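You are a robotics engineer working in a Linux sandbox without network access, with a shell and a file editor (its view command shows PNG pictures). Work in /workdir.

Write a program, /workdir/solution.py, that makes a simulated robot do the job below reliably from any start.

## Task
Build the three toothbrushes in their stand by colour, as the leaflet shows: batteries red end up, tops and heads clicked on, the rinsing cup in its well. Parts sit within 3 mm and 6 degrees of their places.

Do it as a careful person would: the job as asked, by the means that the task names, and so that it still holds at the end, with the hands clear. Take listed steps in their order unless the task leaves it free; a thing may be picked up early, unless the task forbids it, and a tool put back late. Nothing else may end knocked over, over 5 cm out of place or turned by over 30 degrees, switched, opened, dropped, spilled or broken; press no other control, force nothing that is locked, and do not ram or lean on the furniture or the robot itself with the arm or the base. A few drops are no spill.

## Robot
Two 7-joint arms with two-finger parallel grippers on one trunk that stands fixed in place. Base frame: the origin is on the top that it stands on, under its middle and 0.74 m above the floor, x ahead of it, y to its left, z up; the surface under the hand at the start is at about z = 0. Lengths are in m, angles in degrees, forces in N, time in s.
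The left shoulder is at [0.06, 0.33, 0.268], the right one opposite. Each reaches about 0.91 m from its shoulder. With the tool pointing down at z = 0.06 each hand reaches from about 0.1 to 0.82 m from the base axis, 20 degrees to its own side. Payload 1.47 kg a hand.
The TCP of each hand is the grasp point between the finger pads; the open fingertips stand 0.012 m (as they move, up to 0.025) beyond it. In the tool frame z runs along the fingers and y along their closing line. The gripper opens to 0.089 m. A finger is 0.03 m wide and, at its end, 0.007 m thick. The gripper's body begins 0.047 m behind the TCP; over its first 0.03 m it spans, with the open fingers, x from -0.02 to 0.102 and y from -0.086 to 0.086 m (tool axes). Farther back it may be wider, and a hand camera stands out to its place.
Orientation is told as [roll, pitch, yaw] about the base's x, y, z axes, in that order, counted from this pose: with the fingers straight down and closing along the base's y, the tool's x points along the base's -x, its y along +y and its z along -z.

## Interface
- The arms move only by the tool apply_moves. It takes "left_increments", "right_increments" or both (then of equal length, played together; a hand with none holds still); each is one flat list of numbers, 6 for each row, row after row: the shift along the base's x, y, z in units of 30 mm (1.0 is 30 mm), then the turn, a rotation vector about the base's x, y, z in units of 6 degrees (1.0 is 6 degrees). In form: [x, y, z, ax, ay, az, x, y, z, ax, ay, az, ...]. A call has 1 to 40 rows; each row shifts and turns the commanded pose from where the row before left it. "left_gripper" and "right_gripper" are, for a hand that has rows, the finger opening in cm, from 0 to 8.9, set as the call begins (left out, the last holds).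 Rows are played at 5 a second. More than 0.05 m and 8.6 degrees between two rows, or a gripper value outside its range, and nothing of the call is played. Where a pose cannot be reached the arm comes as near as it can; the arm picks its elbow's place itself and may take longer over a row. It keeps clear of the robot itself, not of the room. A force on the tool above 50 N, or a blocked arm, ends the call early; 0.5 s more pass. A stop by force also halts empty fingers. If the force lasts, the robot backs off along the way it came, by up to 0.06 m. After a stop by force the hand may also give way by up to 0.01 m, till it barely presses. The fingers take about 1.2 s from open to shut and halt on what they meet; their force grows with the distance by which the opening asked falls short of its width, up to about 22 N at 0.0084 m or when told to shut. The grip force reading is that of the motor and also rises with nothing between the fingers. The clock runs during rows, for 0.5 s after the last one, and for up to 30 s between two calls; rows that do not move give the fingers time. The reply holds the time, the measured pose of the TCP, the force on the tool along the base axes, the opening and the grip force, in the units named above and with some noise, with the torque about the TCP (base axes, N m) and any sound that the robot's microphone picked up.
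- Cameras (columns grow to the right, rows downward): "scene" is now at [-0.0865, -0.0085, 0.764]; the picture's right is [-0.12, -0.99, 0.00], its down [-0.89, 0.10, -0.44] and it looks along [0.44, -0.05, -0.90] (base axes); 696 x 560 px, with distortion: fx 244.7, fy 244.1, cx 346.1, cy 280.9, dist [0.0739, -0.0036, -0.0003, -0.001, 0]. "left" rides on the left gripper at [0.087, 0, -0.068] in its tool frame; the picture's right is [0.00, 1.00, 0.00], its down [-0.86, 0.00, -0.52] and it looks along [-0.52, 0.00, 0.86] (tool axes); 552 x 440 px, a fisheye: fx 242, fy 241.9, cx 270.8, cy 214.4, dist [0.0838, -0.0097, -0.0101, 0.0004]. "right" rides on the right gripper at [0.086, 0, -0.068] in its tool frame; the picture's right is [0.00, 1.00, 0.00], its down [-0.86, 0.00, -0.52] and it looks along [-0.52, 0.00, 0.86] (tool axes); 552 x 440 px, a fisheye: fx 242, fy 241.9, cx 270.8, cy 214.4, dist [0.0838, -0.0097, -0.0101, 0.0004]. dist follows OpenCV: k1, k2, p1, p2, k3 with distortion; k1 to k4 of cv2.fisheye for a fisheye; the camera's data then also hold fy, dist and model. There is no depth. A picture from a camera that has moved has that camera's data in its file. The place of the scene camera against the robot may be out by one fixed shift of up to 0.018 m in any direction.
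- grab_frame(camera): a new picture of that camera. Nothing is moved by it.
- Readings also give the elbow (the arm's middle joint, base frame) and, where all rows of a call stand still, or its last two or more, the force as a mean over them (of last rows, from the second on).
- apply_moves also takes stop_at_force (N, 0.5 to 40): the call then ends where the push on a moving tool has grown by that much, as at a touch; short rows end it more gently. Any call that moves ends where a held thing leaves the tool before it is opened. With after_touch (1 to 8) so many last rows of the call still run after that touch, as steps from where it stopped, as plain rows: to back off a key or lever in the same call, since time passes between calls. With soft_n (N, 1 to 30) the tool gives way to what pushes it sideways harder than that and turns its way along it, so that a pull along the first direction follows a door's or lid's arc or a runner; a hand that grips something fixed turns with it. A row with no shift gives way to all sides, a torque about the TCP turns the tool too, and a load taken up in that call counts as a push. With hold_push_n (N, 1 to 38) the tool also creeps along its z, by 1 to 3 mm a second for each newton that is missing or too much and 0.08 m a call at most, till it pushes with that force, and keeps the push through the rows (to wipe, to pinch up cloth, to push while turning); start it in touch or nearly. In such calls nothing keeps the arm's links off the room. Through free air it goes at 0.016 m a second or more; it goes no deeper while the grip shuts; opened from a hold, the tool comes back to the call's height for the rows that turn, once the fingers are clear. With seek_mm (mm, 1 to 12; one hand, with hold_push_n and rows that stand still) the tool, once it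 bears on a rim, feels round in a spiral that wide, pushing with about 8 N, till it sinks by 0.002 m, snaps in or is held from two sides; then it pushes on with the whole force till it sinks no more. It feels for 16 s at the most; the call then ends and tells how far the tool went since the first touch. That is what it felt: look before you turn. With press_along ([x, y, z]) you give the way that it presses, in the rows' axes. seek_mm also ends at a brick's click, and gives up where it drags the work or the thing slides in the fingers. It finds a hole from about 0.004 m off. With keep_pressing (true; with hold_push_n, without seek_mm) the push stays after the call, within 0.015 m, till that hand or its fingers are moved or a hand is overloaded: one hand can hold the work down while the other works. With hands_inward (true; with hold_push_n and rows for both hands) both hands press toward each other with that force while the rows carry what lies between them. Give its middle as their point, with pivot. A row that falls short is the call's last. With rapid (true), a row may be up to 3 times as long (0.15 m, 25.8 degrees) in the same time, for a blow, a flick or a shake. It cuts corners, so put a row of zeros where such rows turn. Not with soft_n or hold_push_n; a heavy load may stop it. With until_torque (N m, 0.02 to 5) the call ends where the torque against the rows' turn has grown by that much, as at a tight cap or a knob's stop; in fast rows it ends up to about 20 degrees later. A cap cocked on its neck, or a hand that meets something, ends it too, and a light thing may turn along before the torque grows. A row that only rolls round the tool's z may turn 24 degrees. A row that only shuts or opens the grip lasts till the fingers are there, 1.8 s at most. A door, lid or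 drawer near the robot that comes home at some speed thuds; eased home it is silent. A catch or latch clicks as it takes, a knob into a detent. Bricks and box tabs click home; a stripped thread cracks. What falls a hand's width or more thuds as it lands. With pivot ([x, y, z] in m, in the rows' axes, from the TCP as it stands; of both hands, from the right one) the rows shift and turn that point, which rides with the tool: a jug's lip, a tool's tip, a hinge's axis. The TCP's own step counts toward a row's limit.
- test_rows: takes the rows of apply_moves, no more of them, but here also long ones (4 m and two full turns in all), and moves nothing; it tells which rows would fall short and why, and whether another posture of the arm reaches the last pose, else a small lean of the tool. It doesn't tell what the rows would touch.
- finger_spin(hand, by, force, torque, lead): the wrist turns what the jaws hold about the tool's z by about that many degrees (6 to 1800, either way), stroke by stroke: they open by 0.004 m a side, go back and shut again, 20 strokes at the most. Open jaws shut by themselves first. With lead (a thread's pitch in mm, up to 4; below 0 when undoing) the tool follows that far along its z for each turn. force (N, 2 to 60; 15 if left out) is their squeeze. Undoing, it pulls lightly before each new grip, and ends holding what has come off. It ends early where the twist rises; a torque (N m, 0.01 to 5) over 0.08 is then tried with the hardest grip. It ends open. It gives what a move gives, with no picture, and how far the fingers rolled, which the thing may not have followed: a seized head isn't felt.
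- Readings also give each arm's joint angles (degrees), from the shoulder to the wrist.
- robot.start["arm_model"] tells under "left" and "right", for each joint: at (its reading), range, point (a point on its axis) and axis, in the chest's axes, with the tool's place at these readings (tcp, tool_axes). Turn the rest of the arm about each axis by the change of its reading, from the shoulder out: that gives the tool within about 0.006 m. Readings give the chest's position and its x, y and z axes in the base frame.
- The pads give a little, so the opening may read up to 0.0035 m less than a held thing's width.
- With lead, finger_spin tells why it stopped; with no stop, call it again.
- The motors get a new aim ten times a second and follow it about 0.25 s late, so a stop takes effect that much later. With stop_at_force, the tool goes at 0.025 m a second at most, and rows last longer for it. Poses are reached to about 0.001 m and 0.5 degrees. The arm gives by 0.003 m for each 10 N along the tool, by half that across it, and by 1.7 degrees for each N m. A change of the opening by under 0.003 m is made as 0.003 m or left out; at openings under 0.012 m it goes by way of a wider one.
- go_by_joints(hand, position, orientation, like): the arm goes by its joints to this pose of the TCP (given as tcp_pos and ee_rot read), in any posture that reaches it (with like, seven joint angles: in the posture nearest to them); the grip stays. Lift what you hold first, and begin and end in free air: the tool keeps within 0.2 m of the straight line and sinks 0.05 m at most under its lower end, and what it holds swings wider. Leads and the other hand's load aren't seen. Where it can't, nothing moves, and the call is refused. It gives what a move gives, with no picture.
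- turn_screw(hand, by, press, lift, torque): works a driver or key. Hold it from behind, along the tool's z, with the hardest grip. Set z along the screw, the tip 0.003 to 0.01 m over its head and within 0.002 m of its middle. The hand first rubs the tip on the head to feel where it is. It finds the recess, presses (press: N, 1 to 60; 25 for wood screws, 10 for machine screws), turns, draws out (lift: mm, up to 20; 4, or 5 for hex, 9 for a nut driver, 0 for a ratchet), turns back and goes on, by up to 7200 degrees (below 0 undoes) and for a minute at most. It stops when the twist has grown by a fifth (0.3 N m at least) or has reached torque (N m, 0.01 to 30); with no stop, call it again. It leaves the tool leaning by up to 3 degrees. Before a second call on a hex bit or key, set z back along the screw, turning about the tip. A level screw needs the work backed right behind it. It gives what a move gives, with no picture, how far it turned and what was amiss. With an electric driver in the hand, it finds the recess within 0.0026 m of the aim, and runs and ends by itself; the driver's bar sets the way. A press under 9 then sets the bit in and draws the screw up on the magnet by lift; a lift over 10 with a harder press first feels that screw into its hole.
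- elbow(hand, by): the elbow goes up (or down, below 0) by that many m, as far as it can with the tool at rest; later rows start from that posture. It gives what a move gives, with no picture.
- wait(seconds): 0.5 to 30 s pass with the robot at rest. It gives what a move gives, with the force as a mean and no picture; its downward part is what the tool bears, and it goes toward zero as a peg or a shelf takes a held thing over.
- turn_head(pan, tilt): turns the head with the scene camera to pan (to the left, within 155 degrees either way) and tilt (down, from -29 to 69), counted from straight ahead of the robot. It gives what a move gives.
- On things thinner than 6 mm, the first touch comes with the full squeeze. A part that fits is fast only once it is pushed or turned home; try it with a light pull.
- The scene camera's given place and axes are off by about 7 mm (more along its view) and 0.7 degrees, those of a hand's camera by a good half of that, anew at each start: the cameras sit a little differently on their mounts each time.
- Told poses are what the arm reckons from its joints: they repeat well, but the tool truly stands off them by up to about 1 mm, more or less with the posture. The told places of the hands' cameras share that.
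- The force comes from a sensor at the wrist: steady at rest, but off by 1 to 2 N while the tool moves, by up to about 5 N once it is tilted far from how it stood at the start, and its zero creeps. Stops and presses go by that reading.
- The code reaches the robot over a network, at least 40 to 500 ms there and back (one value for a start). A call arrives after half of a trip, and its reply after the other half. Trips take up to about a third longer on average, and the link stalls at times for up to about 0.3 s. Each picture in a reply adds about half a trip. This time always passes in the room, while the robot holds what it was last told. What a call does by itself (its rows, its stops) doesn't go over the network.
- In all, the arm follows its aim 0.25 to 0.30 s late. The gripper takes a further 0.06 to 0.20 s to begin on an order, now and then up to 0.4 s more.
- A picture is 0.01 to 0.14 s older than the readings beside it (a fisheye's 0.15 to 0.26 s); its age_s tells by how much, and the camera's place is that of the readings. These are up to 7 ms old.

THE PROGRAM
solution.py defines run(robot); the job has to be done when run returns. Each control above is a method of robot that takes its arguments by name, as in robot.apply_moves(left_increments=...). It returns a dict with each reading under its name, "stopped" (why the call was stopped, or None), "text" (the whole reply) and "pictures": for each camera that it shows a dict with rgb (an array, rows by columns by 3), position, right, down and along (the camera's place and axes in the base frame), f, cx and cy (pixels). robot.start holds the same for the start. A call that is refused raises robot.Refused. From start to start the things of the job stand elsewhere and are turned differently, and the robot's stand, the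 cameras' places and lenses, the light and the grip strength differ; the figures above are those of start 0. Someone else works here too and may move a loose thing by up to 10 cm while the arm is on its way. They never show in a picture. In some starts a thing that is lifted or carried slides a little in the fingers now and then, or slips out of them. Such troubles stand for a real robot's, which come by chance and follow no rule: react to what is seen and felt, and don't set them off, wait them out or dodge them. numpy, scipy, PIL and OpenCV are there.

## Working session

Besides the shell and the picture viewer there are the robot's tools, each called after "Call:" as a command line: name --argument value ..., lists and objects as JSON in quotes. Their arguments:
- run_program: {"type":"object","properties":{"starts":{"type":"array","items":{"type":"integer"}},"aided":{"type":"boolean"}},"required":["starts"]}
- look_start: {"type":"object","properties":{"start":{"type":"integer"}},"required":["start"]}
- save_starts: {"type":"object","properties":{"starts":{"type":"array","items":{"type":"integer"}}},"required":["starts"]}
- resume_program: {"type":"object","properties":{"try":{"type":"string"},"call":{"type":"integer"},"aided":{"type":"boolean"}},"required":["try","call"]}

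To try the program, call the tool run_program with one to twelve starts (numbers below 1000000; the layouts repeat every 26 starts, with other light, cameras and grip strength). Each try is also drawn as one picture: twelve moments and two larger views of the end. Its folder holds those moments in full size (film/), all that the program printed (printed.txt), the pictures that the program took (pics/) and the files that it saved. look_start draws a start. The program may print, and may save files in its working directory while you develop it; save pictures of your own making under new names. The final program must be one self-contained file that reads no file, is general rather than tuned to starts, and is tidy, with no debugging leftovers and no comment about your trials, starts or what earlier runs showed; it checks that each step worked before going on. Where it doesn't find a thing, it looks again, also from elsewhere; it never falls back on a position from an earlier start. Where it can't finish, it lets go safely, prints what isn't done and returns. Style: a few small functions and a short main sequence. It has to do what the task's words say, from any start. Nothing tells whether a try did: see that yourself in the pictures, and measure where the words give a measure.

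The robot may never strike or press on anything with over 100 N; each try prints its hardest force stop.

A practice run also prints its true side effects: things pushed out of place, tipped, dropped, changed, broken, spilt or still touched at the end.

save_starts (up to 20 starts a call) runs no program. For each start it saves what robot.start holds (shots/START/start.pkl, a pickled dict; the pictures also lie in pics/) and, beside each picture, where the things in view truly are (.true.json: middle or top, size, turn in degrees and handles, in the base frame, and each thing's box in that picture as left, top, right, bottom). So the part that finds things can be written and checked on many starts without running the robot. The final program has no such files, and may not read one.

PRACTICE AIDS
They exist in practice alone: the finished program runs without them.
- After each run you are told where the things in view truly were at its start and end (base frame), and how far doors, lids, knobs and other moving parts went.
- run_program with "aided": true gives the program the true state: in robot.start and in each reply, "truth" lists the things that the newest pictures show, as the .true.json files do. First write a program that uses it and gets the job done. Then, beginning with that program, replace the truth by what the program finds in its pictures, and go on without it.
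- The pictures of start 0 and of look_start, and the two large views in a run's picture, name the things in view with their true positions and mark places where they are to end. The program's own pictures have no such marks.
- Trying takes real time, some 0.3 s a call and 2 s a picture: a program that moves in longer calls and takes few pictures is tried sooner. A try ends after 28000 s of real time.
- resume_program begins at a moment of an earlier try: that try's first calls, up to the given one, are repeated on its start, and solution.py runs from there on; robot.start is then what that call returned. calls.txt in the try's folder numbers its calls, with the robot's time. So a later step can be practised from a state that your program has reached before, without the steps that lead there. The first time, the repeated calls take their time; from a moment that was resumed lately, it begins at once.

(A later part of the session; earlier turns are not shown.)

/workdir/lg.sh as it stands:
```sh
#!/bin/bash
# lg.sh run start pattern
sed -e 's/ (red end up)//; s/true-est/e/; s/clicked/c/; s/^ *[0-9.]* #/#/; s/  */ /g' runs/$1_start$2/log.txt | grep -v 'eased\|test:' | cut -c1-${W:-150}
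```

Call:
run_program --starts '[2,3,4,5,6,8]' --aided true

```text
start 2: the program ran to its end; ended at 1074 s after 563 calls; force stops 0; side effects: none; picture: runs/017_start2/film.png
truly, at the start (base frame, m): toothbrush stand middle [0.307, 0.04, 0.015], turned 91.0 degrees; rinsing cup middle [0.135, -0.432, 0.041], turned 21.0 degrees; blue brush grip middle [0.123, 0.075, 0.037], turned 117.0 degrees; battery middle [0.344, -0.205, 0.025], turned 149.0 degrees; pink brush grip middle [0.14, 0.178, 0.037], turned -168.0 degrees; battery middle [0.426, -0.143, 0.025], turned -54.0 degrees; green brush grip middle [0.181, 0.24, 0.037], turned -175.0 degrees; battery middle [0.54, -0.363, 0.025], turned 17.0 degrees; blue motor top middle [0.394, 0.363, 0.014], turned -65.0 degrees; blue brush head middle [0.448, -0.364, 0.054], turned -66.0 degrees; pink motor top middle [0.472, -0.041, 0.014], turned -127.0 degrees; pink brush head middle [0.468, -0.41, 0.054], turned -66.0 degrees; green motor top middle [0.429, 0.111, 0.014], turned 73.0 degrees; green brush head middle [0.428, -0.318, 0.054], turned -66.0 degrees; parts block middle [0.424, -0.375, 0.016], turned -66.0 degrees; leaflet middle [0.641, -0.112, 0.133], turned -87.0 degrees
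truly, at the end (base frame, m): toothbrush stand middle [0.307, 0.04, 0.015], turned 91.0 degrees; rinsing cup middle [0.302, 0.13, 0.051], turned 121.0 degrees; blue brush grip middle [0.303, -0.057, 0.047], turned 133.0 degrees; pink brush grip middle [0.303, 0.003, 0.047], turned 178.0 degrees; green brush grip middle [0.303, 0.063, 0.047], turned 151.0 degrees; blue motor top middle [0.303, -0.057, 0.113], turned 90.0 degrees; blue brush head middle [0.305, -0.057, 0.171], turned 91.0 degrees; pink motor top middle [0.303, 0.003, 0.113], turned 90.0 degrees; pink brush head middle [0.305, 0.003, 0.171], turned 91.0 degrees; green motor top middle [0.303, 0.063, 0.113], turned 90.0 degrees; green brush head middle [0.305, 0.063, 0.171], turned 91.0 degrees; parts block middle [0.421, -0.372, 0.016], turned -65.0 degrees
not done: []

start 3: the program ran to its end; ended at 1312 s after 734 calls; force stops 0; side effects: none; picture: runs/017_start3/film.png
truly, at the start (base frame, m): toothbrush stand middle [0.275, 0.072, 0.015], turned 89.0 degrees; rinsing cup middle [0.272, -0.187, 0.041], turned 68.0 degrees; blue brush grip middle [0.464, 0.11, 0.037], turned 106.0 degrees; battery middle [0.435, -0.249, 0.025], turned 51.0 degrees; pink brush grip middle [0.482, 0.17, 0.037], turned -71.0 degrees; battery middle [0.41, -0.187, 0.025], turned -55.0 degrees; green brush grip middle [0.196, 0.45, 0.037], turned 37.0 degrees; battery middle [0.17, -0.071, 0.025], turned 76.0 degrees; blue motor top middle [0.276, 0.357, 0.014], turned 158.0 degrees; blue brush head middle [0.486, -0.067, 0.054], turned -110.0 degrees; pink motor top middle [0.381, 0.206, 0.014], turned -45.0 degrees; pink brush head middle [0.469, -0.115, 0.054], turned -110.0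 degrees; green motor top middle [0.469, 0.396, 0.014], turned -141.0 degrees; green brush head middle [0.503, -0.02, 0.054], turned -110.0 degrees; parts block middle [0.461, -0.059, 0.016], turned -110.0 degrees; leaflet middle [0.659, 0.102, 0.133], turned -89.0 degrees
truly, at the end (base frame, m): toothbrush stand middle [0.274, 0.072, 0.015], turned 89.0 degrees; rinsing cup middle [0.272, 0.162, 0.051], turned 97.0 degrees; blue brush grip middle [0.267, -0.026, 0.047], turned 80.0 degrees; pink brush grip middle [0.269, 0.035, 0.047], turned -92.0 degrees; green brush grip middle [0.27, 0.095, 0.047], turned -83.0 degrees; blue motor top middle [0.267, -0.026, 0.113], turned 89.0 degrees; blue brush head middle [0.269, -0.026, 0.171], turned 90.0 degrees; pink motor top middle [0.269, 0.035, 0.113], turned 90.0 degrees; pink brush head middle [0.271, 0.035, 0.171], turned 89.0 degrees; green motor top middle [0.27, 0.095, 0.113], turned 91.0 degrees; green brush head middle [0.272, 0.095, 0.171], turned 92.0 degrees
the blue battery (red end up) slipped out of the fingers; looking again
the blue top slipped out of the fingers; looking again
not done: []

start 4: the program ran to its end; ended at 1332 s after 727 calls; force stops 0; side effects: none; picture: runs/017_start4/film.png
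truly, at the start (base frame, m): toothbrush stand middle [0.198, -0.062, 0.015], turned 14.0 degrees; rinsing cup middle [0.129, -0.43, 0.041], turned -29.0 degrees; blue brush grip middle [0.223, 0.061, 0.037], turned -29.0 degrees; battery middle [0.532, -0.085, 0.025], turned 5.0 degrees; pink brush grip middle [0.384, 0.004, 0.037], turned -16.0 degrees; battery middle [0.419, -0.346, 0.025], turned -155.0 degrees; green brush grip middle [0.479, 0.204, 0.037], turned 177.0 degrees; battery middle [0.327, -0.202, 0.025], turned -99.0 degrees; blue motor top middle [0.402, 0.274, 0.014], turned 41.0 degrees; blue brush head middle [0.535, -0.282, 0.054], turned -101.0 degrees; pink motor top middle [0.351, 0.079, 0.014], turned -52.0 degrees; pink brush head middle [0.525, -0.331, 0.054], turned -101.0 degrees; green motor top middle [0.3, 0.132, 0.014], turned 106.0 degrees; green brush head middle [0.544, -0.232, 0.054], turned -101.0 degrees; parts block middle [0.509, -0.277, 0.016], turned -101.0 degrees; leaflet middle [0.663, 0.066, 0.133], turned -89.0 degrees
truly, at the end (base frame, m): toothbrush stand middle [0.198, -0.061, 0.015], turned 15.0 degrees; rinsing cup middle [0.129, -0.43, 0.041], turned -29.0 degrees; blue brush grip middle [0.102, -0.081, 0.047], turned -13.0 degrees; pink brush grip middle [0.161, -0.067, 0.047], turned 14.0 degrees; green brush grip middle [0.219, -0.051, 0.047], turned 134.0 degrees; blue motor top middle [0.102, -0.081, 0.113], turned 15.0 degrees; blue brush head middle [0.535, -0.282, 0.054], turned -101.0 degrees; pink motor top middle [0.161, -0.067, 0.113], turned 14.0 degrees; pink brush head middle [0.525, -0.331, 0.054], turned -101.0 degrees; green motor top middle [0.219, -0.051, 0.113], turned 14.0 degrees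; green brush head middle [0.544, -0.232, 0.054], turned -101.0 degrees; parts block middle [0.509, -0.277, 0.016], turned -101.0 degrees
no hand can take the blue head to its place; looking again
no hand can take the blue head to its place; looking again
no hand can take the blue head to its place; looking again
no hand can take the blue head to its place; looking again
no hand can take the blue head to its place; looking again
no hand can take the blue head to its place; looking again
no hand can take the blue head to its place; looking again
not done: ['blue head', 'pink head', 'green head', 'yellow cup']

start 5: the program ran to its end; ended at 1408 s after 711 calls; force stops 0; side effects: none; picture: runs/017_start5/film.png
truly, at the start (base frame, m): toothbrush stand middle [0.229, -0.038, 0.015], turned -16.0 degrees; rinsing cup middle [0.166, -0.3, 0.041], turned 88.0 degrees; blue brush grip middle [0.457, 0.004, 0.037], turned 162.0 degrees; battery middle [0.183, -0.159, 0.025], turned -144.0 degrees; pink brush grip middle [0.237, 0.178, 0.037], turned 49.0 degrees; battery middle [0.288, -0.226, 0.025], turned 99.0 degrees; green brush grip middle [0.318, 0.1, 0.037], turned 51.0 degrees; battery middle [0.453, -0.075, 0.025], turned 23.0 degrees; blue motor top middle [0.286, 0.329, 0.014], turned -83.0 degrees; blue brush head middle [0.427, -0.258, 0.054], turned -83.0 degrees; pink motor top middle [0.434, 0.171, 0.014], turned 144.0 degrees; pink brush head middle [0.433, -0.307, 0.054], turned -82.0 degrees; green motor top middle [0.508, 0.244, 0.014], turned 97.0 degrees; green brush head middle [0.42, -0.208, 0.054], turned -83.0 degrees; parts block middle [0.4, -0.261, 0.016], turned -83.0 degrees; leaflet middle [0.666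, 0.045, 0.133], turned -91.0 degrees
truly, at the end (base frame, m): toothbrush stand middle [0.229, -0.037, 0.015], turned -16.0 degrees; rinsing cup middle [0.166, -0.3, 0.041], turned 88.0 degrees; blue brush grip middle [0.138, -0.007, 0.047], turned -153.0 degrees; pink brush grip middle [0.195, -0.023, 0.047], turned 18.0 degrees; green brush grip middle [0.252, -0.039, 0.047], turned 43.0 degrees; blue motor top middle [0.138, -0.007, 0.113], turned -16.0 degrees; blue brush head middle [0.427, -0.258, 0.054], turned -83.0 degrees; pink motor top middle [0.195, -0.023, 0.113], turned -16.0 degrees; pink brush head middle [0.433, -0.307, 0.054], turned -82.0 degrees; green motor top middle [0.252, -0.039, 0.113], turned -17.0 degrees; green brush head middle [0.42, -0.208, 0.054], turned -83.0 degrees; parts block middle [0.4, -0.261, 0.016], turned -83.0 degrees
no hand can take the blue head to its place; looking again
no hand can take the blue head to its place; looking again
no hand can take the blue head to its place; looking again
no hand can take the blue head to its place; looking again
no hand can take the blue head to its place; looking again
no hand can take the blue head to its place; looking again
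no hand can take the blue head to its place; looking again
not done: ['blue head', 'pink head', 'green head', 'yellow cup']

start 6: the program ran to its end; ended at 1101 s after 619 calls; force stops 0; side effects: none; picture: runs/017_start6/film.png
truly, at the start (base frame, m): toothbrush stand middle [0.319, 0.076, 0.015], turned -82.0 degrees; rinsing cup middle [0.203, -0.249, 0.041], turned 172.0 degrees; blue brush grip middle [0.544, 0.434, 0.037], turned -126.0 degrees; battery middle [0.425, -0.366, 0.025], turned -171.0 degrees; pink brush grip middle [0.212, 0.09, 0.037], turned 14.0 degrees; battery middle [0.309, -0.105, 0.025], turned -158.0 degrees; green brush grip middle [0.426, 0.148, 0.037], turned -85.0 degrees; battery middle [0.16, 0.09, 0.025], turned 102.0 degrees; blue motor top middle [0.27, 0.468, 0.014], turned 32.0 degrees; blue brush head middle [0.44, -0.175, 0.054], turned -96.0 degrees; pink motor top middle [0.24, 0.292, 0.014], turned -169.0 degrees; pink brush head middle [0.436, -0.225, 0.054], turned -96.0 degrees; green motor top middle [0.297, 0.387, 0.014], turned -171.0 degrees; green brush head middle [0.445, -0.125, 0.054], turned -96.0 degrees; leaflet middle [0.567, 0.149, 0.133], turned -93.0 degrees; parts block middle [0.414, -0.172, 0.016], turned -96.0 degrees
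truly, at the end (base frame, m): toothbrush stand middle [0.319, 0.076, 0.015], turned -82.0 degrees; rinsing cup middle [0.336, -0.013, 0.051], turned 89.0 degrees; blue brush grip middle [0.31, 0.173, 0.047], turned -160.0 degrees; pink brush grip middle [0.318, 0.114, 0.047], turned 52.0 degrees; green brush grip middle [0.327, 0.055, 0.047], turned -107.0 degrees; blue motor top middle [0.31, 0.173, 0.113], turned -80.0 degrees; blue brush head middle [0.309, 0.173, 0.171], turned -82.0 degrees; pink motor top middle [0.318, 0.114, 0.113], turned -81.0 degrees; pink brush head middle [0.317, 0.114, 0.171], turned -81.0 degrees; green motor top middle [0.327, 0.055, 0.113], turned -80.0 degrees; green brush head middle [0.325, 0.055, 0.171], turned -81.0 degrees
not done: []

start 8: the program ran to its end; ended at 1752 s after 986 calls; force stops 0; side effects: pressed on hk east with the arm or base; picture: runs/017_start8/film.png
truly, at the start (base frame, m): toothbrush stand middle [0.226, 0.132, 0.015], turned 140.0 degrees; rinsing cup middle [0.336, -0.335, 0.041], turned -132.0 degrees; blue brush grip middle [0.336, 0.304, 0.037], turned -108.0 degrees; battery middle [0.125, -0.179, 0.025], turned 115.0 degrees; pink brush grip middle [0.497, 0.326, 0.037], turned 91.0 degrees; battery middle [0.521, -0.064, 0.025], turned -38.0 degrees; green brush grip middle [0.232, 0.499, 0.037], turned -99.0 degrees; battery middle [0.406, 0.051, 0.025], turned 66.0 degrees; blue motor top middle [0.48, 0.404, 0.014], turned 138.0 degrees; blue brush head middle [0.408, -0.183, 0.054], turned -99.0 degrees; pink motor top middle [0.446, 0.233, 0.014], turned 105.0 degrees; pink brush head middle [0.4, -0.232, 0.054], turned -99.0 degrees; green motor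 top middle [0.361, 0.382, 0.014], turned -116.0 degrees; green brush head middle [0.416, -0.133, 0.054], turned -99.0 degrees; leaflet middle [0.66, 0.115, 0.133], turned -90.0 degrees; parts block middle [0.382, -0.179, 0.016], turned -99.0 degrees
truly, at the end (base frame, m): toothbrush stand middle [0.226, 0.132, 0.015], turned 140.0 degrees; rinsing cup middle [0.336, -0.335, 0.041], turned -132.0 degrees; blue brush grip middle [0.297, 0.067, 0.047], turned -149.0 degrees; pink brush grip middle [0.251, 0.106, 0.047], turned 34.0 degrees; green brush grip middle [0.207, 0.144, 0.047], turned 162.0 degrees; blue motor top middle [0.297, 0.067, 0.113], turned 140.0 degrees; blue brush head middle [0.298, 0.068, 0.171], turned 140.0 degrees; pink motor top middle [0.251, 0.106, 0.113], turned 139.0 degrees; pink brush head middle [0.253, 0.107, 0.171], turned 140.0 degrees; green motor top middle [0.207, 0.144, 0.113], turned 140.0 degrees; green brush head middle [0.208, 0.145, 0.171], turned 140.0 degrees
no hand can take the yellow cup to its place; looking again
no hand can take the yellow cup to its place; looking again
no hand can take the yellow cup to its place; looking again
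no hand can take the yellow cup to its place; looking again
no hand can take the yellow cup to its place; looking again
no hand can take the yellow cup to its place; looking again
no hand can take the yellow cup to its place; looking again
not done: ['yellow cup']
```

```bash
cd /workdir; grep -h 'test:' runs/017_start4/log.txt | tail -4 | cut -c1-220; grep -h 'test:' runs/017_start5/log.txt | tail -3| cut -c1-220; grep -h 'test:' runs/017_start8/log.txt | tail -3| cut -c1-220; grep -h 'posture\|parked\|go_by\|stopped\|blocked' runs/017_start8/log.txt | grep -v 'sank\|push on' | cut -c1-200|head -20; cat runs/017_start8/printed.txt | head -3; ls runs/017_start8; for s in 2 3 4 5 6 8; do grep -c 'call elbow' runs/017_start$s/log.txt; done
```

```text
1738.2 #982    test: right hand would fall short: row 37, 38 (row 37: the arm would meet the other arm; short by 0.083 m and 0.0 degrees; another posture of the arm reaches the last pose)
1738.2 #983    test: right hand would fall short: row 37, 38 (row 37: the arm would meet the other arm; short by 0.083 m and 0.0 degrees; another posture of the arm reaches the last pose)
1738.2 #984    test: right hand would fall short: row 37, 38 (row 37: the arm would meet the other arm; short by 0.084 m and 0.0 degrees; another posture of the arm reaches the last pose)
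   9.3 #3    call go_by_joints left
  21.7 #8    call go_by_joints right
 389.8 #197    txt: the right forearm leant on something, up to 120 N | hardest press of base, trunk or arm so far: 120 N | stops so far: 1 | stopped in row 14 (right hand): the arm was blocked (forea
 399.7 #200    call go_by_joints right
 501.9 #249    txt: the right upper arm leant on something, up to 241 N | hardest press of base, trunk or arm so far: 240 N | stops so far: 2 | stopped in row 18 (right hand): the arm was blocked (upp
 506.4 #251    txt: the right upper arm leant on something, up to 120 N | hardest press of base, trunk or arm so far: 240 N | stops so far: 3 | stopped in row 5 (right hand): the arm was blocked (uppe
 510.4 #252    call go_by_joints right
 840.9 #402   parked left [ 126.   38. -167.  134.    8.   83.  -74.]
 849.3 #405    call go_by_joints left
1158.0 #574    test: right hand would fall short: row 27, 28 (row 27: the arm would meet the other arm; short by 0.092 m and 0.0 degrees; no clear posture reaches the last pose from here; it 
1158.0 #575    test: right hand would fall short: row 27, 28 (row 27: the arm would meet the other arm; short by 0.092 m and 0.0 degrees; no clear posture reaches the last pose from here; it 
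1158.0 #576    test: right hand would fall short: row 27, 28 (row 27: the arm would meet the other arm; short by 0.092 m and 0.0 degrees; no clear posture reaches the last pose from here; it 
1158.0 #577    test: right hand would fall short: row 27, 28 (row 27: the arm would meet the other arm; short by 0.092 m and 0.0 degrees; no clear posture reaches the last pose from here; it 
1158.0 #578    test: right hand would fall short: row 27, 28 (row 27: the arm would meet the other arm; short by 0.092 m and 0.0 degrees; no clear posture reaches the last pose from here; it 
1158.0 #579    test: right hand would fall short: row 27, 28 (row 27: the arm would meet the other arm; short by 0.092 m and 0.0 degrees; no clear posture reaches the last pose from here; it 
1158.0 #580    test: right hand would fall short: row 27, 28 (row 27: the arm would meet the other arm; short by 0.092 m and 0.0 degrees; no clear posture reaches the last pose from here; it 
1158.0 #581    test: right hand would fall short: row 29, 30 (row 29: the arm would meet the other arm; short by 0.092 m and 0.0 degrees; no clear posture reaches the last pose from here; it 
1158.0 #582    test: right hand would fall short: row 29, 30 (row 29: the arm would meet the other arm; short by 0.091 m and 0.0 degrees; no clear posture reaches the last pose from here; it 
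1158.0 #583    test: right hand would fall short: row 31, 32 (row 31: the arm would meet the other arm; short by 0.095 m and 0.0 degrees; no clear posture reaches the last pose from here; it 
1158.0 #584    test: right hand would fall short: row 31, 32 (row 31: the arm would meet the other arm; short by 0.092 m and 0.0 degrees; no clear posture reaches the last pose from here; it 
no hand can take the yellow cup to its place; looking again
no hand can take the yellow cup to its place; looking again
no hand can take the yellow cup to its place; looking again
calls.txt
film
film.png
log.txt
pics
printed.txt
record.pkl
solution.py
7
14
34
25
9
37
```

```bash
cd /workdir && for s in 2 6; do ./lg.sh 017 $s | grep -v 'elbow\|out of reach' | sed -n '/PLAN blue head/,$p' | grep 'head\|felt\|lowered\|held' | cut -c1-100| head -22; done; ./lg.sh 017 3 | grep -B3 -A6 'slipped'| grep -v 'elbow\|out of reach' | cut -c1-130
```

```text
#428 PLAN blue head right cost 6.5 from (44.9 -36.2 6.2) tw 151 p -0 to (30.3 -5.7 17.8) tw 48 p -0
#432 relocated blue head 0.92 (449.2 -362.2 18.0) e (1.1 -0.8 -0.5) tilt 0 dyaw 0
#440 held 0.63 o 13.2 slid (1.3 0.4 -3.6) e (-1.9 -0.6 3.6) tilt 1 dyaw 1
#443 felt foot (303.2 -51.7 146.4) Fz 1.0 o 13.2
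#446 held 0.69 o 13.2 slid (-0.3 0.4 -0.0) e (-1.3 -1.0 0.9) tilt 1 dyaw 1
#452 lowered foot (302.9 -57.4 144.5) Fz -0.3 o 13.2
#462 seated blue head 0.92 1.00 (303.3 -56.2 133.2) e (-0.8 -0.8 1.3) tilt 1 dyaw 1
#466 PLAN pink head right cost 3.1 from (46.8 -40.8 6.2) tw 145 p -0 to (30.2 0.3 17.8) tw 54 p -0
#470 relocated pink head 0.75 (468.4 -406.6 18.0) e (0.8 -1.4 -0.5) tilt 0 dyaw 0
#479 held 0.69 o 13.6 slid (0.9 0.1 -2.5) e (-1.5 -0.4 2.9) tilt 1 dyaw 1
#486 felt foot (301.7 7.6 147.4) Fz 1.2 o 13.6
#489 held 0.67 o 13.6 slid (-0.8 -0.0 -0.0) e (-1.4 -0.1 0.3) tilt 1 dyaw 0
#491 lowered foot (302.8 3.7 144.7) Fz -0.4 o 13.6
#502 seated pink head 0.92 1.00 (303.1 4.2 133.6) e (-0.6 -1.2 0.9) tilt 0 dyaw 1
#506 PLAN green head right cost 3.0 from (42.8 -31.7 6.2) tw 158 p -0 to (30.2 6.4 17.8) tw 58 p -0
#510 relocated green head 0.92 (426.9 -314.6 18.0) e (1.4 -0.4 -0.5) tilt 0 dyaw 0
#519 held 0.71 o 13.6 slid (1.2 0.2 -3.1) e (-2.3 -0.2 3.0) tilt 1 dyaw 1
#522 felt foot (302.0 67.8 147.2) Fz 1.1 o 13.6
#525 held 0.70 o 13.6 slid (-1.0 0.3 0.0) e (-1.2 -0.2 0.1) tilt 1 dyaw 0
#527 lowered foot (303.2 64.0 144.6) Fz -0.1 o 13.6
#536 seated green head 0.92 1.00 (302.7 63.6 133.5) e (-0.2 -0.6 1.0) tilt 0 dyaw 1
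#553 held 0.64 o 56.0 slid (-1.4 1.0 1.3) e (0.7 -1.6 -0.2) tilt 4
#474 PLAN blue head left cost 8.3 from (44.2 -17.3 6.2) tw 227 p -0 to (31.1 17.4 17.8) tw 220 p -0
#478 relocated blue head 0.89 (442.8 -174.4 18.0) e (-0.3 -0.8 -0.5) tilt 0 dyaw -0
#486 held 0.83 o 13.6 slid (-1.9 0.7 -2.9) e (1.3 -0.6 3.0) tilt 0 dyaw -0
#492 felt foot (311.7 170.8 147.4) Fz 1.0 o 13.6
#495 held 0.82 o 13.6 slid (0.8 -0.2 0.0) e (0.7 -0.8 0.8) tilt 0 dyaw 0
#497 lowered foot (311.4 174.4 145.2) Fz -0.3 o 13.6
#506 seated blue head 0.92 1.00 (310.7 174.0 133.0) e (0.7 -0.6 1.5) tilt 0 dyaw 0
#510 PLAN pink head right cost 3.2 from (43.7 -22.3 6.2) tw 202 p -0 to (31.9 11.5 17.8) tw 232 p -0
#514 relocated pink head 0.93 (437.7 -222.3 18.0) e (0.8 -1.0 -0.5) tilt 0 dyaw 1
#523 held 0.81 o 13.6 slid (-1.5 1.3 -1.8) e (1.7 -1.3 1.4) tilt 1 dyaw 0
#526 felt foot (319.1 111.2 148.3) Fz 0.6 o 13.6
#529 held 0.83 o 13.6 slid (0.9 -0.1 -0.0) e (1.9 -1.3 0.1) tilt 1 dyaw 1
#535 lowered foot (318.0 115.4 144.9) Fz -1.2 o 13.6
#545 seated pink head 0.93 1.00 (317.9 115.7 133.1) e (1.6 -1.4 1.4) tilt 0 dyaw 0
#554 PLAN green head right cost 2.9 from (44.7 -12.4 6.2) tw 214 p -0 to (32.6 5.6 17.8) tw 227 p -0
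#558 relocated green head 0.92 (446.5 -122.2 18.0) e (1.0 -1.1 -0.5) tilt 0 dyaw 1
#566 held 0.80 o 13.6 slid (-1.2 1.4 -1.8) e (1.5 -1.0 1.6) tilt 0 dyaw 1
#569 felt foot (327.6 52.1 148.4) Fz 0.2 o 13.6
#572 held 0.79 o 13.6 slid (0.6 -0.1 0.0) e (1.8 -1.2 1.2) tilt 1 dyaw 1
#578 lowered foot (326.7 56.4 144.9) Fz 0.4 o 13.6
#587 seated green head 0.93 1.00 (326.3 56.2 133.1) e (1.2 -0.8 1.4) tilt 1 dyaw 1
#605 held 0.67 o 57.3 slid (0.0 1.3 0.2) e (-0.4 -0.5 -0.3) tilt 0
#168 PLAN blue battery right cost 0.0 from (43.7 -24.8 6.0) tw 132 p -0 to (27.0 -2.5 10.6) tw 132 p -0
#172 relocated blue battery 0.80 (436.3 -247.6 0.0) e (-1.3 -1.4 0.0) tilt 0
#178 txt: heard: thud | stopped in row 5 (right hand): the held thing left the tool; the commanded pose is now the measured one
#178 PRINT the blue battery slipped out of the fingers; looking again
#214 fallen blue battery 0.77 taken False (411.5 -185.6 -0.0) (0.0 0.0) e (-1.5 -1.4 0.0) tilt 0
#214 found blue battery (411.7 -185.6 0.0) (0.0 0.0) e (-1.7 -1.4 0.0) tilt 0
#221 stand 0.89 (0.9 -0.1) 0.4
#221 seated blue battery 0.00 0.00 (271.0 -24.5 46.0) e (-101.0 -46.5 -46.0) tilt 0
--
#335 PLAN blue top left cost 4.0 from (32.0 33.0 2.9) tw 52 p 55 to (33.4 31.2 3.7) tw 163 p -39
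#339 relocated blue top 1.00 (323.1 293.9 16.0) e (-1.4 -0.8 0.6) tilt 94
#345 txt: heard: thud | stopped in row 22 (left hand): the held thing left the tool; the commanded pose is now the measured one
#345 PRINT the blue top slipped out of the fingers; looking again
#382 fallen blue top 0.96 taken False (425.2 278.9 -0.8) (0.0 0.0) e (-2.2 -0.9 0.8) tilt 0 dyaw -120
#382 found blue top (425.1 278.8 0.0) (0.0 0.0) e (-2.1 -0.8 0.0) tilt 0 dyaw -2
```

```bash
cd /workdir && ls && wc -l src/* dev/* && cat build.sh lg.sh && cat src/a_base.py src/b_things.py
```

```text
__pycache__
build.sh
dev
lay.py
lay_a.png
lay_b.png
lg.sh
pics
runs
shots
solution.py
src
src_old1
start0
v.png
    85 src/a_base.py
    80 src/b_things.py
   159 src/c_see.py
   166 src/d_find.py
   201 src/e_hand.py
   316 src/f_bench.py
   206 src/g_work.py
    37 dev/cal0.py
    30 dev/col.py
    62 dev/collect.py
    70 dev/debug.py
    10 dev/hand.py
    12 dev/hand2.py
    28 dev/lib0.py
    43 dev/lib1.py
     0 dev/m0.pkl
    22 dev/meas.py
    17 dev/mont.py
    53 dev/off.py
    42 dev/prof.py
    23 dev/room.py
     3 dev/st.py
     6 dev/t1.py
    32 dev/t10.py
    33 dev/t11.py
    14 dev/t12.py
    24 dev/t13.py
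    10 dev/t14.py
     3 dev/t15.py
     6 dev/t16.py
    14 dev/t17.py
    30 dev/t18.py
    30 dev/t18b.py
    11 dev/t19.py
    17 dev/t2.py
     8 dev/t20.py
    22 dev/t3.py
    12 dev/t4.py
    23 dev/t5.py
    19 dev/t6.py
    23 dev/t7.py
    13 dev/t8.py
     7 dev/t9.py
    81 dev/vis0.py
  2103 total
#!/bin/bash
cd /workdir; cat src/*.py dev/debug.py > solution.py; python3 -m py_compile solution.py; date
#!/bin/bash
# lg.sh run start pattern
sed -e 's/ (red end up)//; s/true-est/e/; s/clicked/c/; s/^ *[0-9.]* #/#/; s/  */ /g' runs/$1_start$2/log.txt | grep -v 'eased\|test:' | cut -c1-${W:-150}
"""Builds three toothbrushes in their stand in the leaflet's order, then puts the cup in its well.

Poses are 4 x 4 matrices in the base frame. A part's z is its axis and its button or bristles face -x.
A hand's z runs from the TCP back to the wrist, its fingers close along y and its camera sits at -x.
"""
from dataclasses import dataclass
from itertools import product

import cv2
import numpy as np
from numpy.linalg import inv, norm
from scipy.spatial.transform import Rotation

MM = 0.001


class Setback(Exception):
    """A step did not work, so the robot has to look again."""


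# ---------------------------------------------------------------- geometry

def pose(place=(0, 0, 0), yaw=0.0, pitch=0.0):
    (c, cp), (s, sp) = np.cos(np.radians([yaw, pitch])), np.sin(np.radians([yaw, pitch]))
    x, y, z = place
    return np.array([[c * cp, -s, c * sp, x], [s * cp, c, s * sp, y], [-sp, 0, cp, z], [0, 0, 0, 1]])


def put(T, points):
    return points @ T[:3, :3].T + T[:3, 3]


def raised(T, height):
    return pose((0, 0, height)) @ T


def moved(T, step):
    """T after a shift and a turn (rotation vector) about its own origin, both in base axes."""
    T = T.copy()
    T[:3, :3] = Rotation.from_rotvec(step[3:]).as_matrix() @ T[:3, :3]
    T[:3, 3] += step[:3]
    return T


def step_between(A, B):
    return np.r_[B[:3, 3] - A[:3, 3], Rotation.from_matrix(B[:3, :3] @ A[:3, :3].T).as_rotvec()]


def apart(A, B):
    """The distance between two poses, with a degree counted as nearly two millimetres."""
    return norm(step_between(A, B) * [1, 1, 1, .1, .1, .1])


def yaw_of(T):
    return np.degrees(np.arctan2(-T[0, 1], T[1, 1]))


def pitch_of(T):
    return np.degrees(np.arctan2(-T[2, 0], T[2, 2]))


def wrapped(angle):
    return (angle + 180) % 360 - 180


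def unit(v):
    return v / (norm(v, axis=-1, keepdims=True) + 1e-12)


def lathe(*profile, sides=32):
    """Points of a round body about z, from (height, radius) pairs in mm."""
    heights, radii = np.transpose(profile)
    levels = np.union1d(heights, np.arange(heights[0], heights[-1], 10))
    a = np.linspace(0, 2 * np.pi, sides, endpoint=False)
    return np.array([(r * c, r * s, z) for z, r in zip(levels, np.interp(levels, heights, radii))
                     for c, s in zip(np.cos(a), np.sin(a))]) * MM


def lattice(xs, ys, zs):
    return np.array(list(product(xs, ys, zs)), float) * MM


def slab(xs, ys, top):
    """Points on the top and the bottom of a box, from its limits in mm."""
    return lattice(*(np.linspace(a, b, int((b - a) / 10) + 1) for a, b in (xs, ys)), [0, top])


# ---------------------------------------------------------------- the things of the job

@dataclass(eq=False)
class Kind:
    name: str
    pieces: list                # convex pieces of its outline: (points, colour), None for the part's own colour
    length: float
    width: float
    pinch: float                # how far above its foot the pads take it
    middle: float               # how far above its foot the middle of its coloured body is
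    lying: tuple                # height of the middle of its foot, and its pitch, when it lies on the table
    seat: float                 # height of its foot once it is built in
    rim: float                  # height of what it has to pass to get there
    entered: float              # with its foot below this height it is past that rim
    click: float = 0            # the push that clicks it home
    squeeze: float = 0          # the opening asked for to hold it
    mark: np.ndarray = None     # white spot that shows its front
    contrast: float = 0         # how well that spot shows at least when it is in view


def spot(radius, height, *depths):
    """Points of a round spot that faces -x."""
    across = np.linspace(-radius, radius, 9)
    points = lattice(np.negative(depths), across, across)
    return points[norm(points[:, 1:], axis=1) <= radius * MM] + [0, 0, height * MM]


GRIP = Kind('grip', [(lathe((0, 12.8), (25, 14.8), (66, 14.8)), None),
                     (lathe((66, 11.7), (72, 11.7), (74, 10.3)), None)],
            length=.074, width=.0296, pinch=.055, middle=.036, lying=(.0148, 90), seat=.010, rim=.030, entered=.017)
BATTERY = Kind('battery', [(lathe((0, 7), (31, 7)), 'black'), (lathe((31, 7), (49, 7)), 'shiny red')],
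               length=.050, width=.014, pinch=.050, middle=.040, lying=(.007, 90), seat=.046, rim=.084, entered=.065)
TOP = Kind('top', [(lathe((0, 14.7), (15, 14.6), (30, 14.2), (42, 13.2), (52, 10.7), (58, 8.2), (58.7, 6.4)), None)],
           length=.074, width=.029, pinch=.035, middle=.029, lying=(.016, 94), seat=.076, rim=.097, entered=.0805,
           click=24, mark=spot(4.5, 33, 14.2), contrast=.45)
HEAD = Kind('head', [(lathe((0, 7.5), (14, 7.2), (32, 4.1)), None), (lathe((32, 4.1), (44, 3.3), (60, 3.3)), None),
                     (put(pose((0, 0, .066), pitch=90), lathe((-3, 6.9), (1, 6.9), (4.5, 5.8))), None)],
            length=.073, width=.014, pinch=.034, middle=.029, lying=(.0075, 90), seat=.134, rim=.1495, entered=.147,
            click=18, mark=spot(6, 66, 5, 8, 11), contrast=.15)
CUP = Kind('cup', [(lathe((0, 22.7), (80, 29.1), (82, 27.8)), None)],
           length=.082, width=.058, pinch=.065, middle=.041, lying=(.0227, 85.5), seat=.010, rim=.030, entered=.016, squeeze=.053)

COLOURS = ('blue', 'pink', 'green')
WELLS = {'blue': .06, 'pink': 0, 'green': -.06, 'yellow': -.1265}      # along the stand's y; its front faces -x
RINGS = [(lathe((30, 22.2), sides=48) + [0, WELLS[colour], 0], colour) for colour in COLOURS]
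STAND = slab((-52, 43), (-168.5, 94), 30)
BLOCK = slab((-50, 50), (-85, 85), 15)
PEGS = lattice([-26, 26], [-50, 0, 50], [32])
DECK = .032         # no higher than this are the stand and the block's pegs
PEG = .018          # height of a head's foot on its peg
LEAFLET = np.r_[put(pose(pitch=27), lattice([0], range(-210, 211, 15), range(0, 301, 15))),
                put(pose(pitch=27), lattice(range(15, 70, 15), [-210, 210], range(150, 301, 15))),
                lattice(range(60, 200, 15), [-210, 210], range(0, 100, 15))]


@dataclass(eq=False)
class Part:
    kind: Kind
    colour: str
    pose: np.ndarray = None     # None while it is not known where it is
    clicked: bool = False
    built: bool = False

    def __str__(self):
        return f'{self.colour} {self.kind.name}' + ' (red end up)' * (self.kind is BATTERY)

    @property
    def pieces(self):
        return [(points, colour or self.colour) for points, colour in self.kind.pieces]

    @property
    def tint(self):
        return 'red' if self.kind is BATTERY else self.colour

    @property
    def points(self):
        mark = [] if self.kind.mark is None else [self.kind.mark[::7]]
        return np.concatenate([points[::3] for points, _ in self.pieces] + mark + [[[0, 0, self.kind.length]]])
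```

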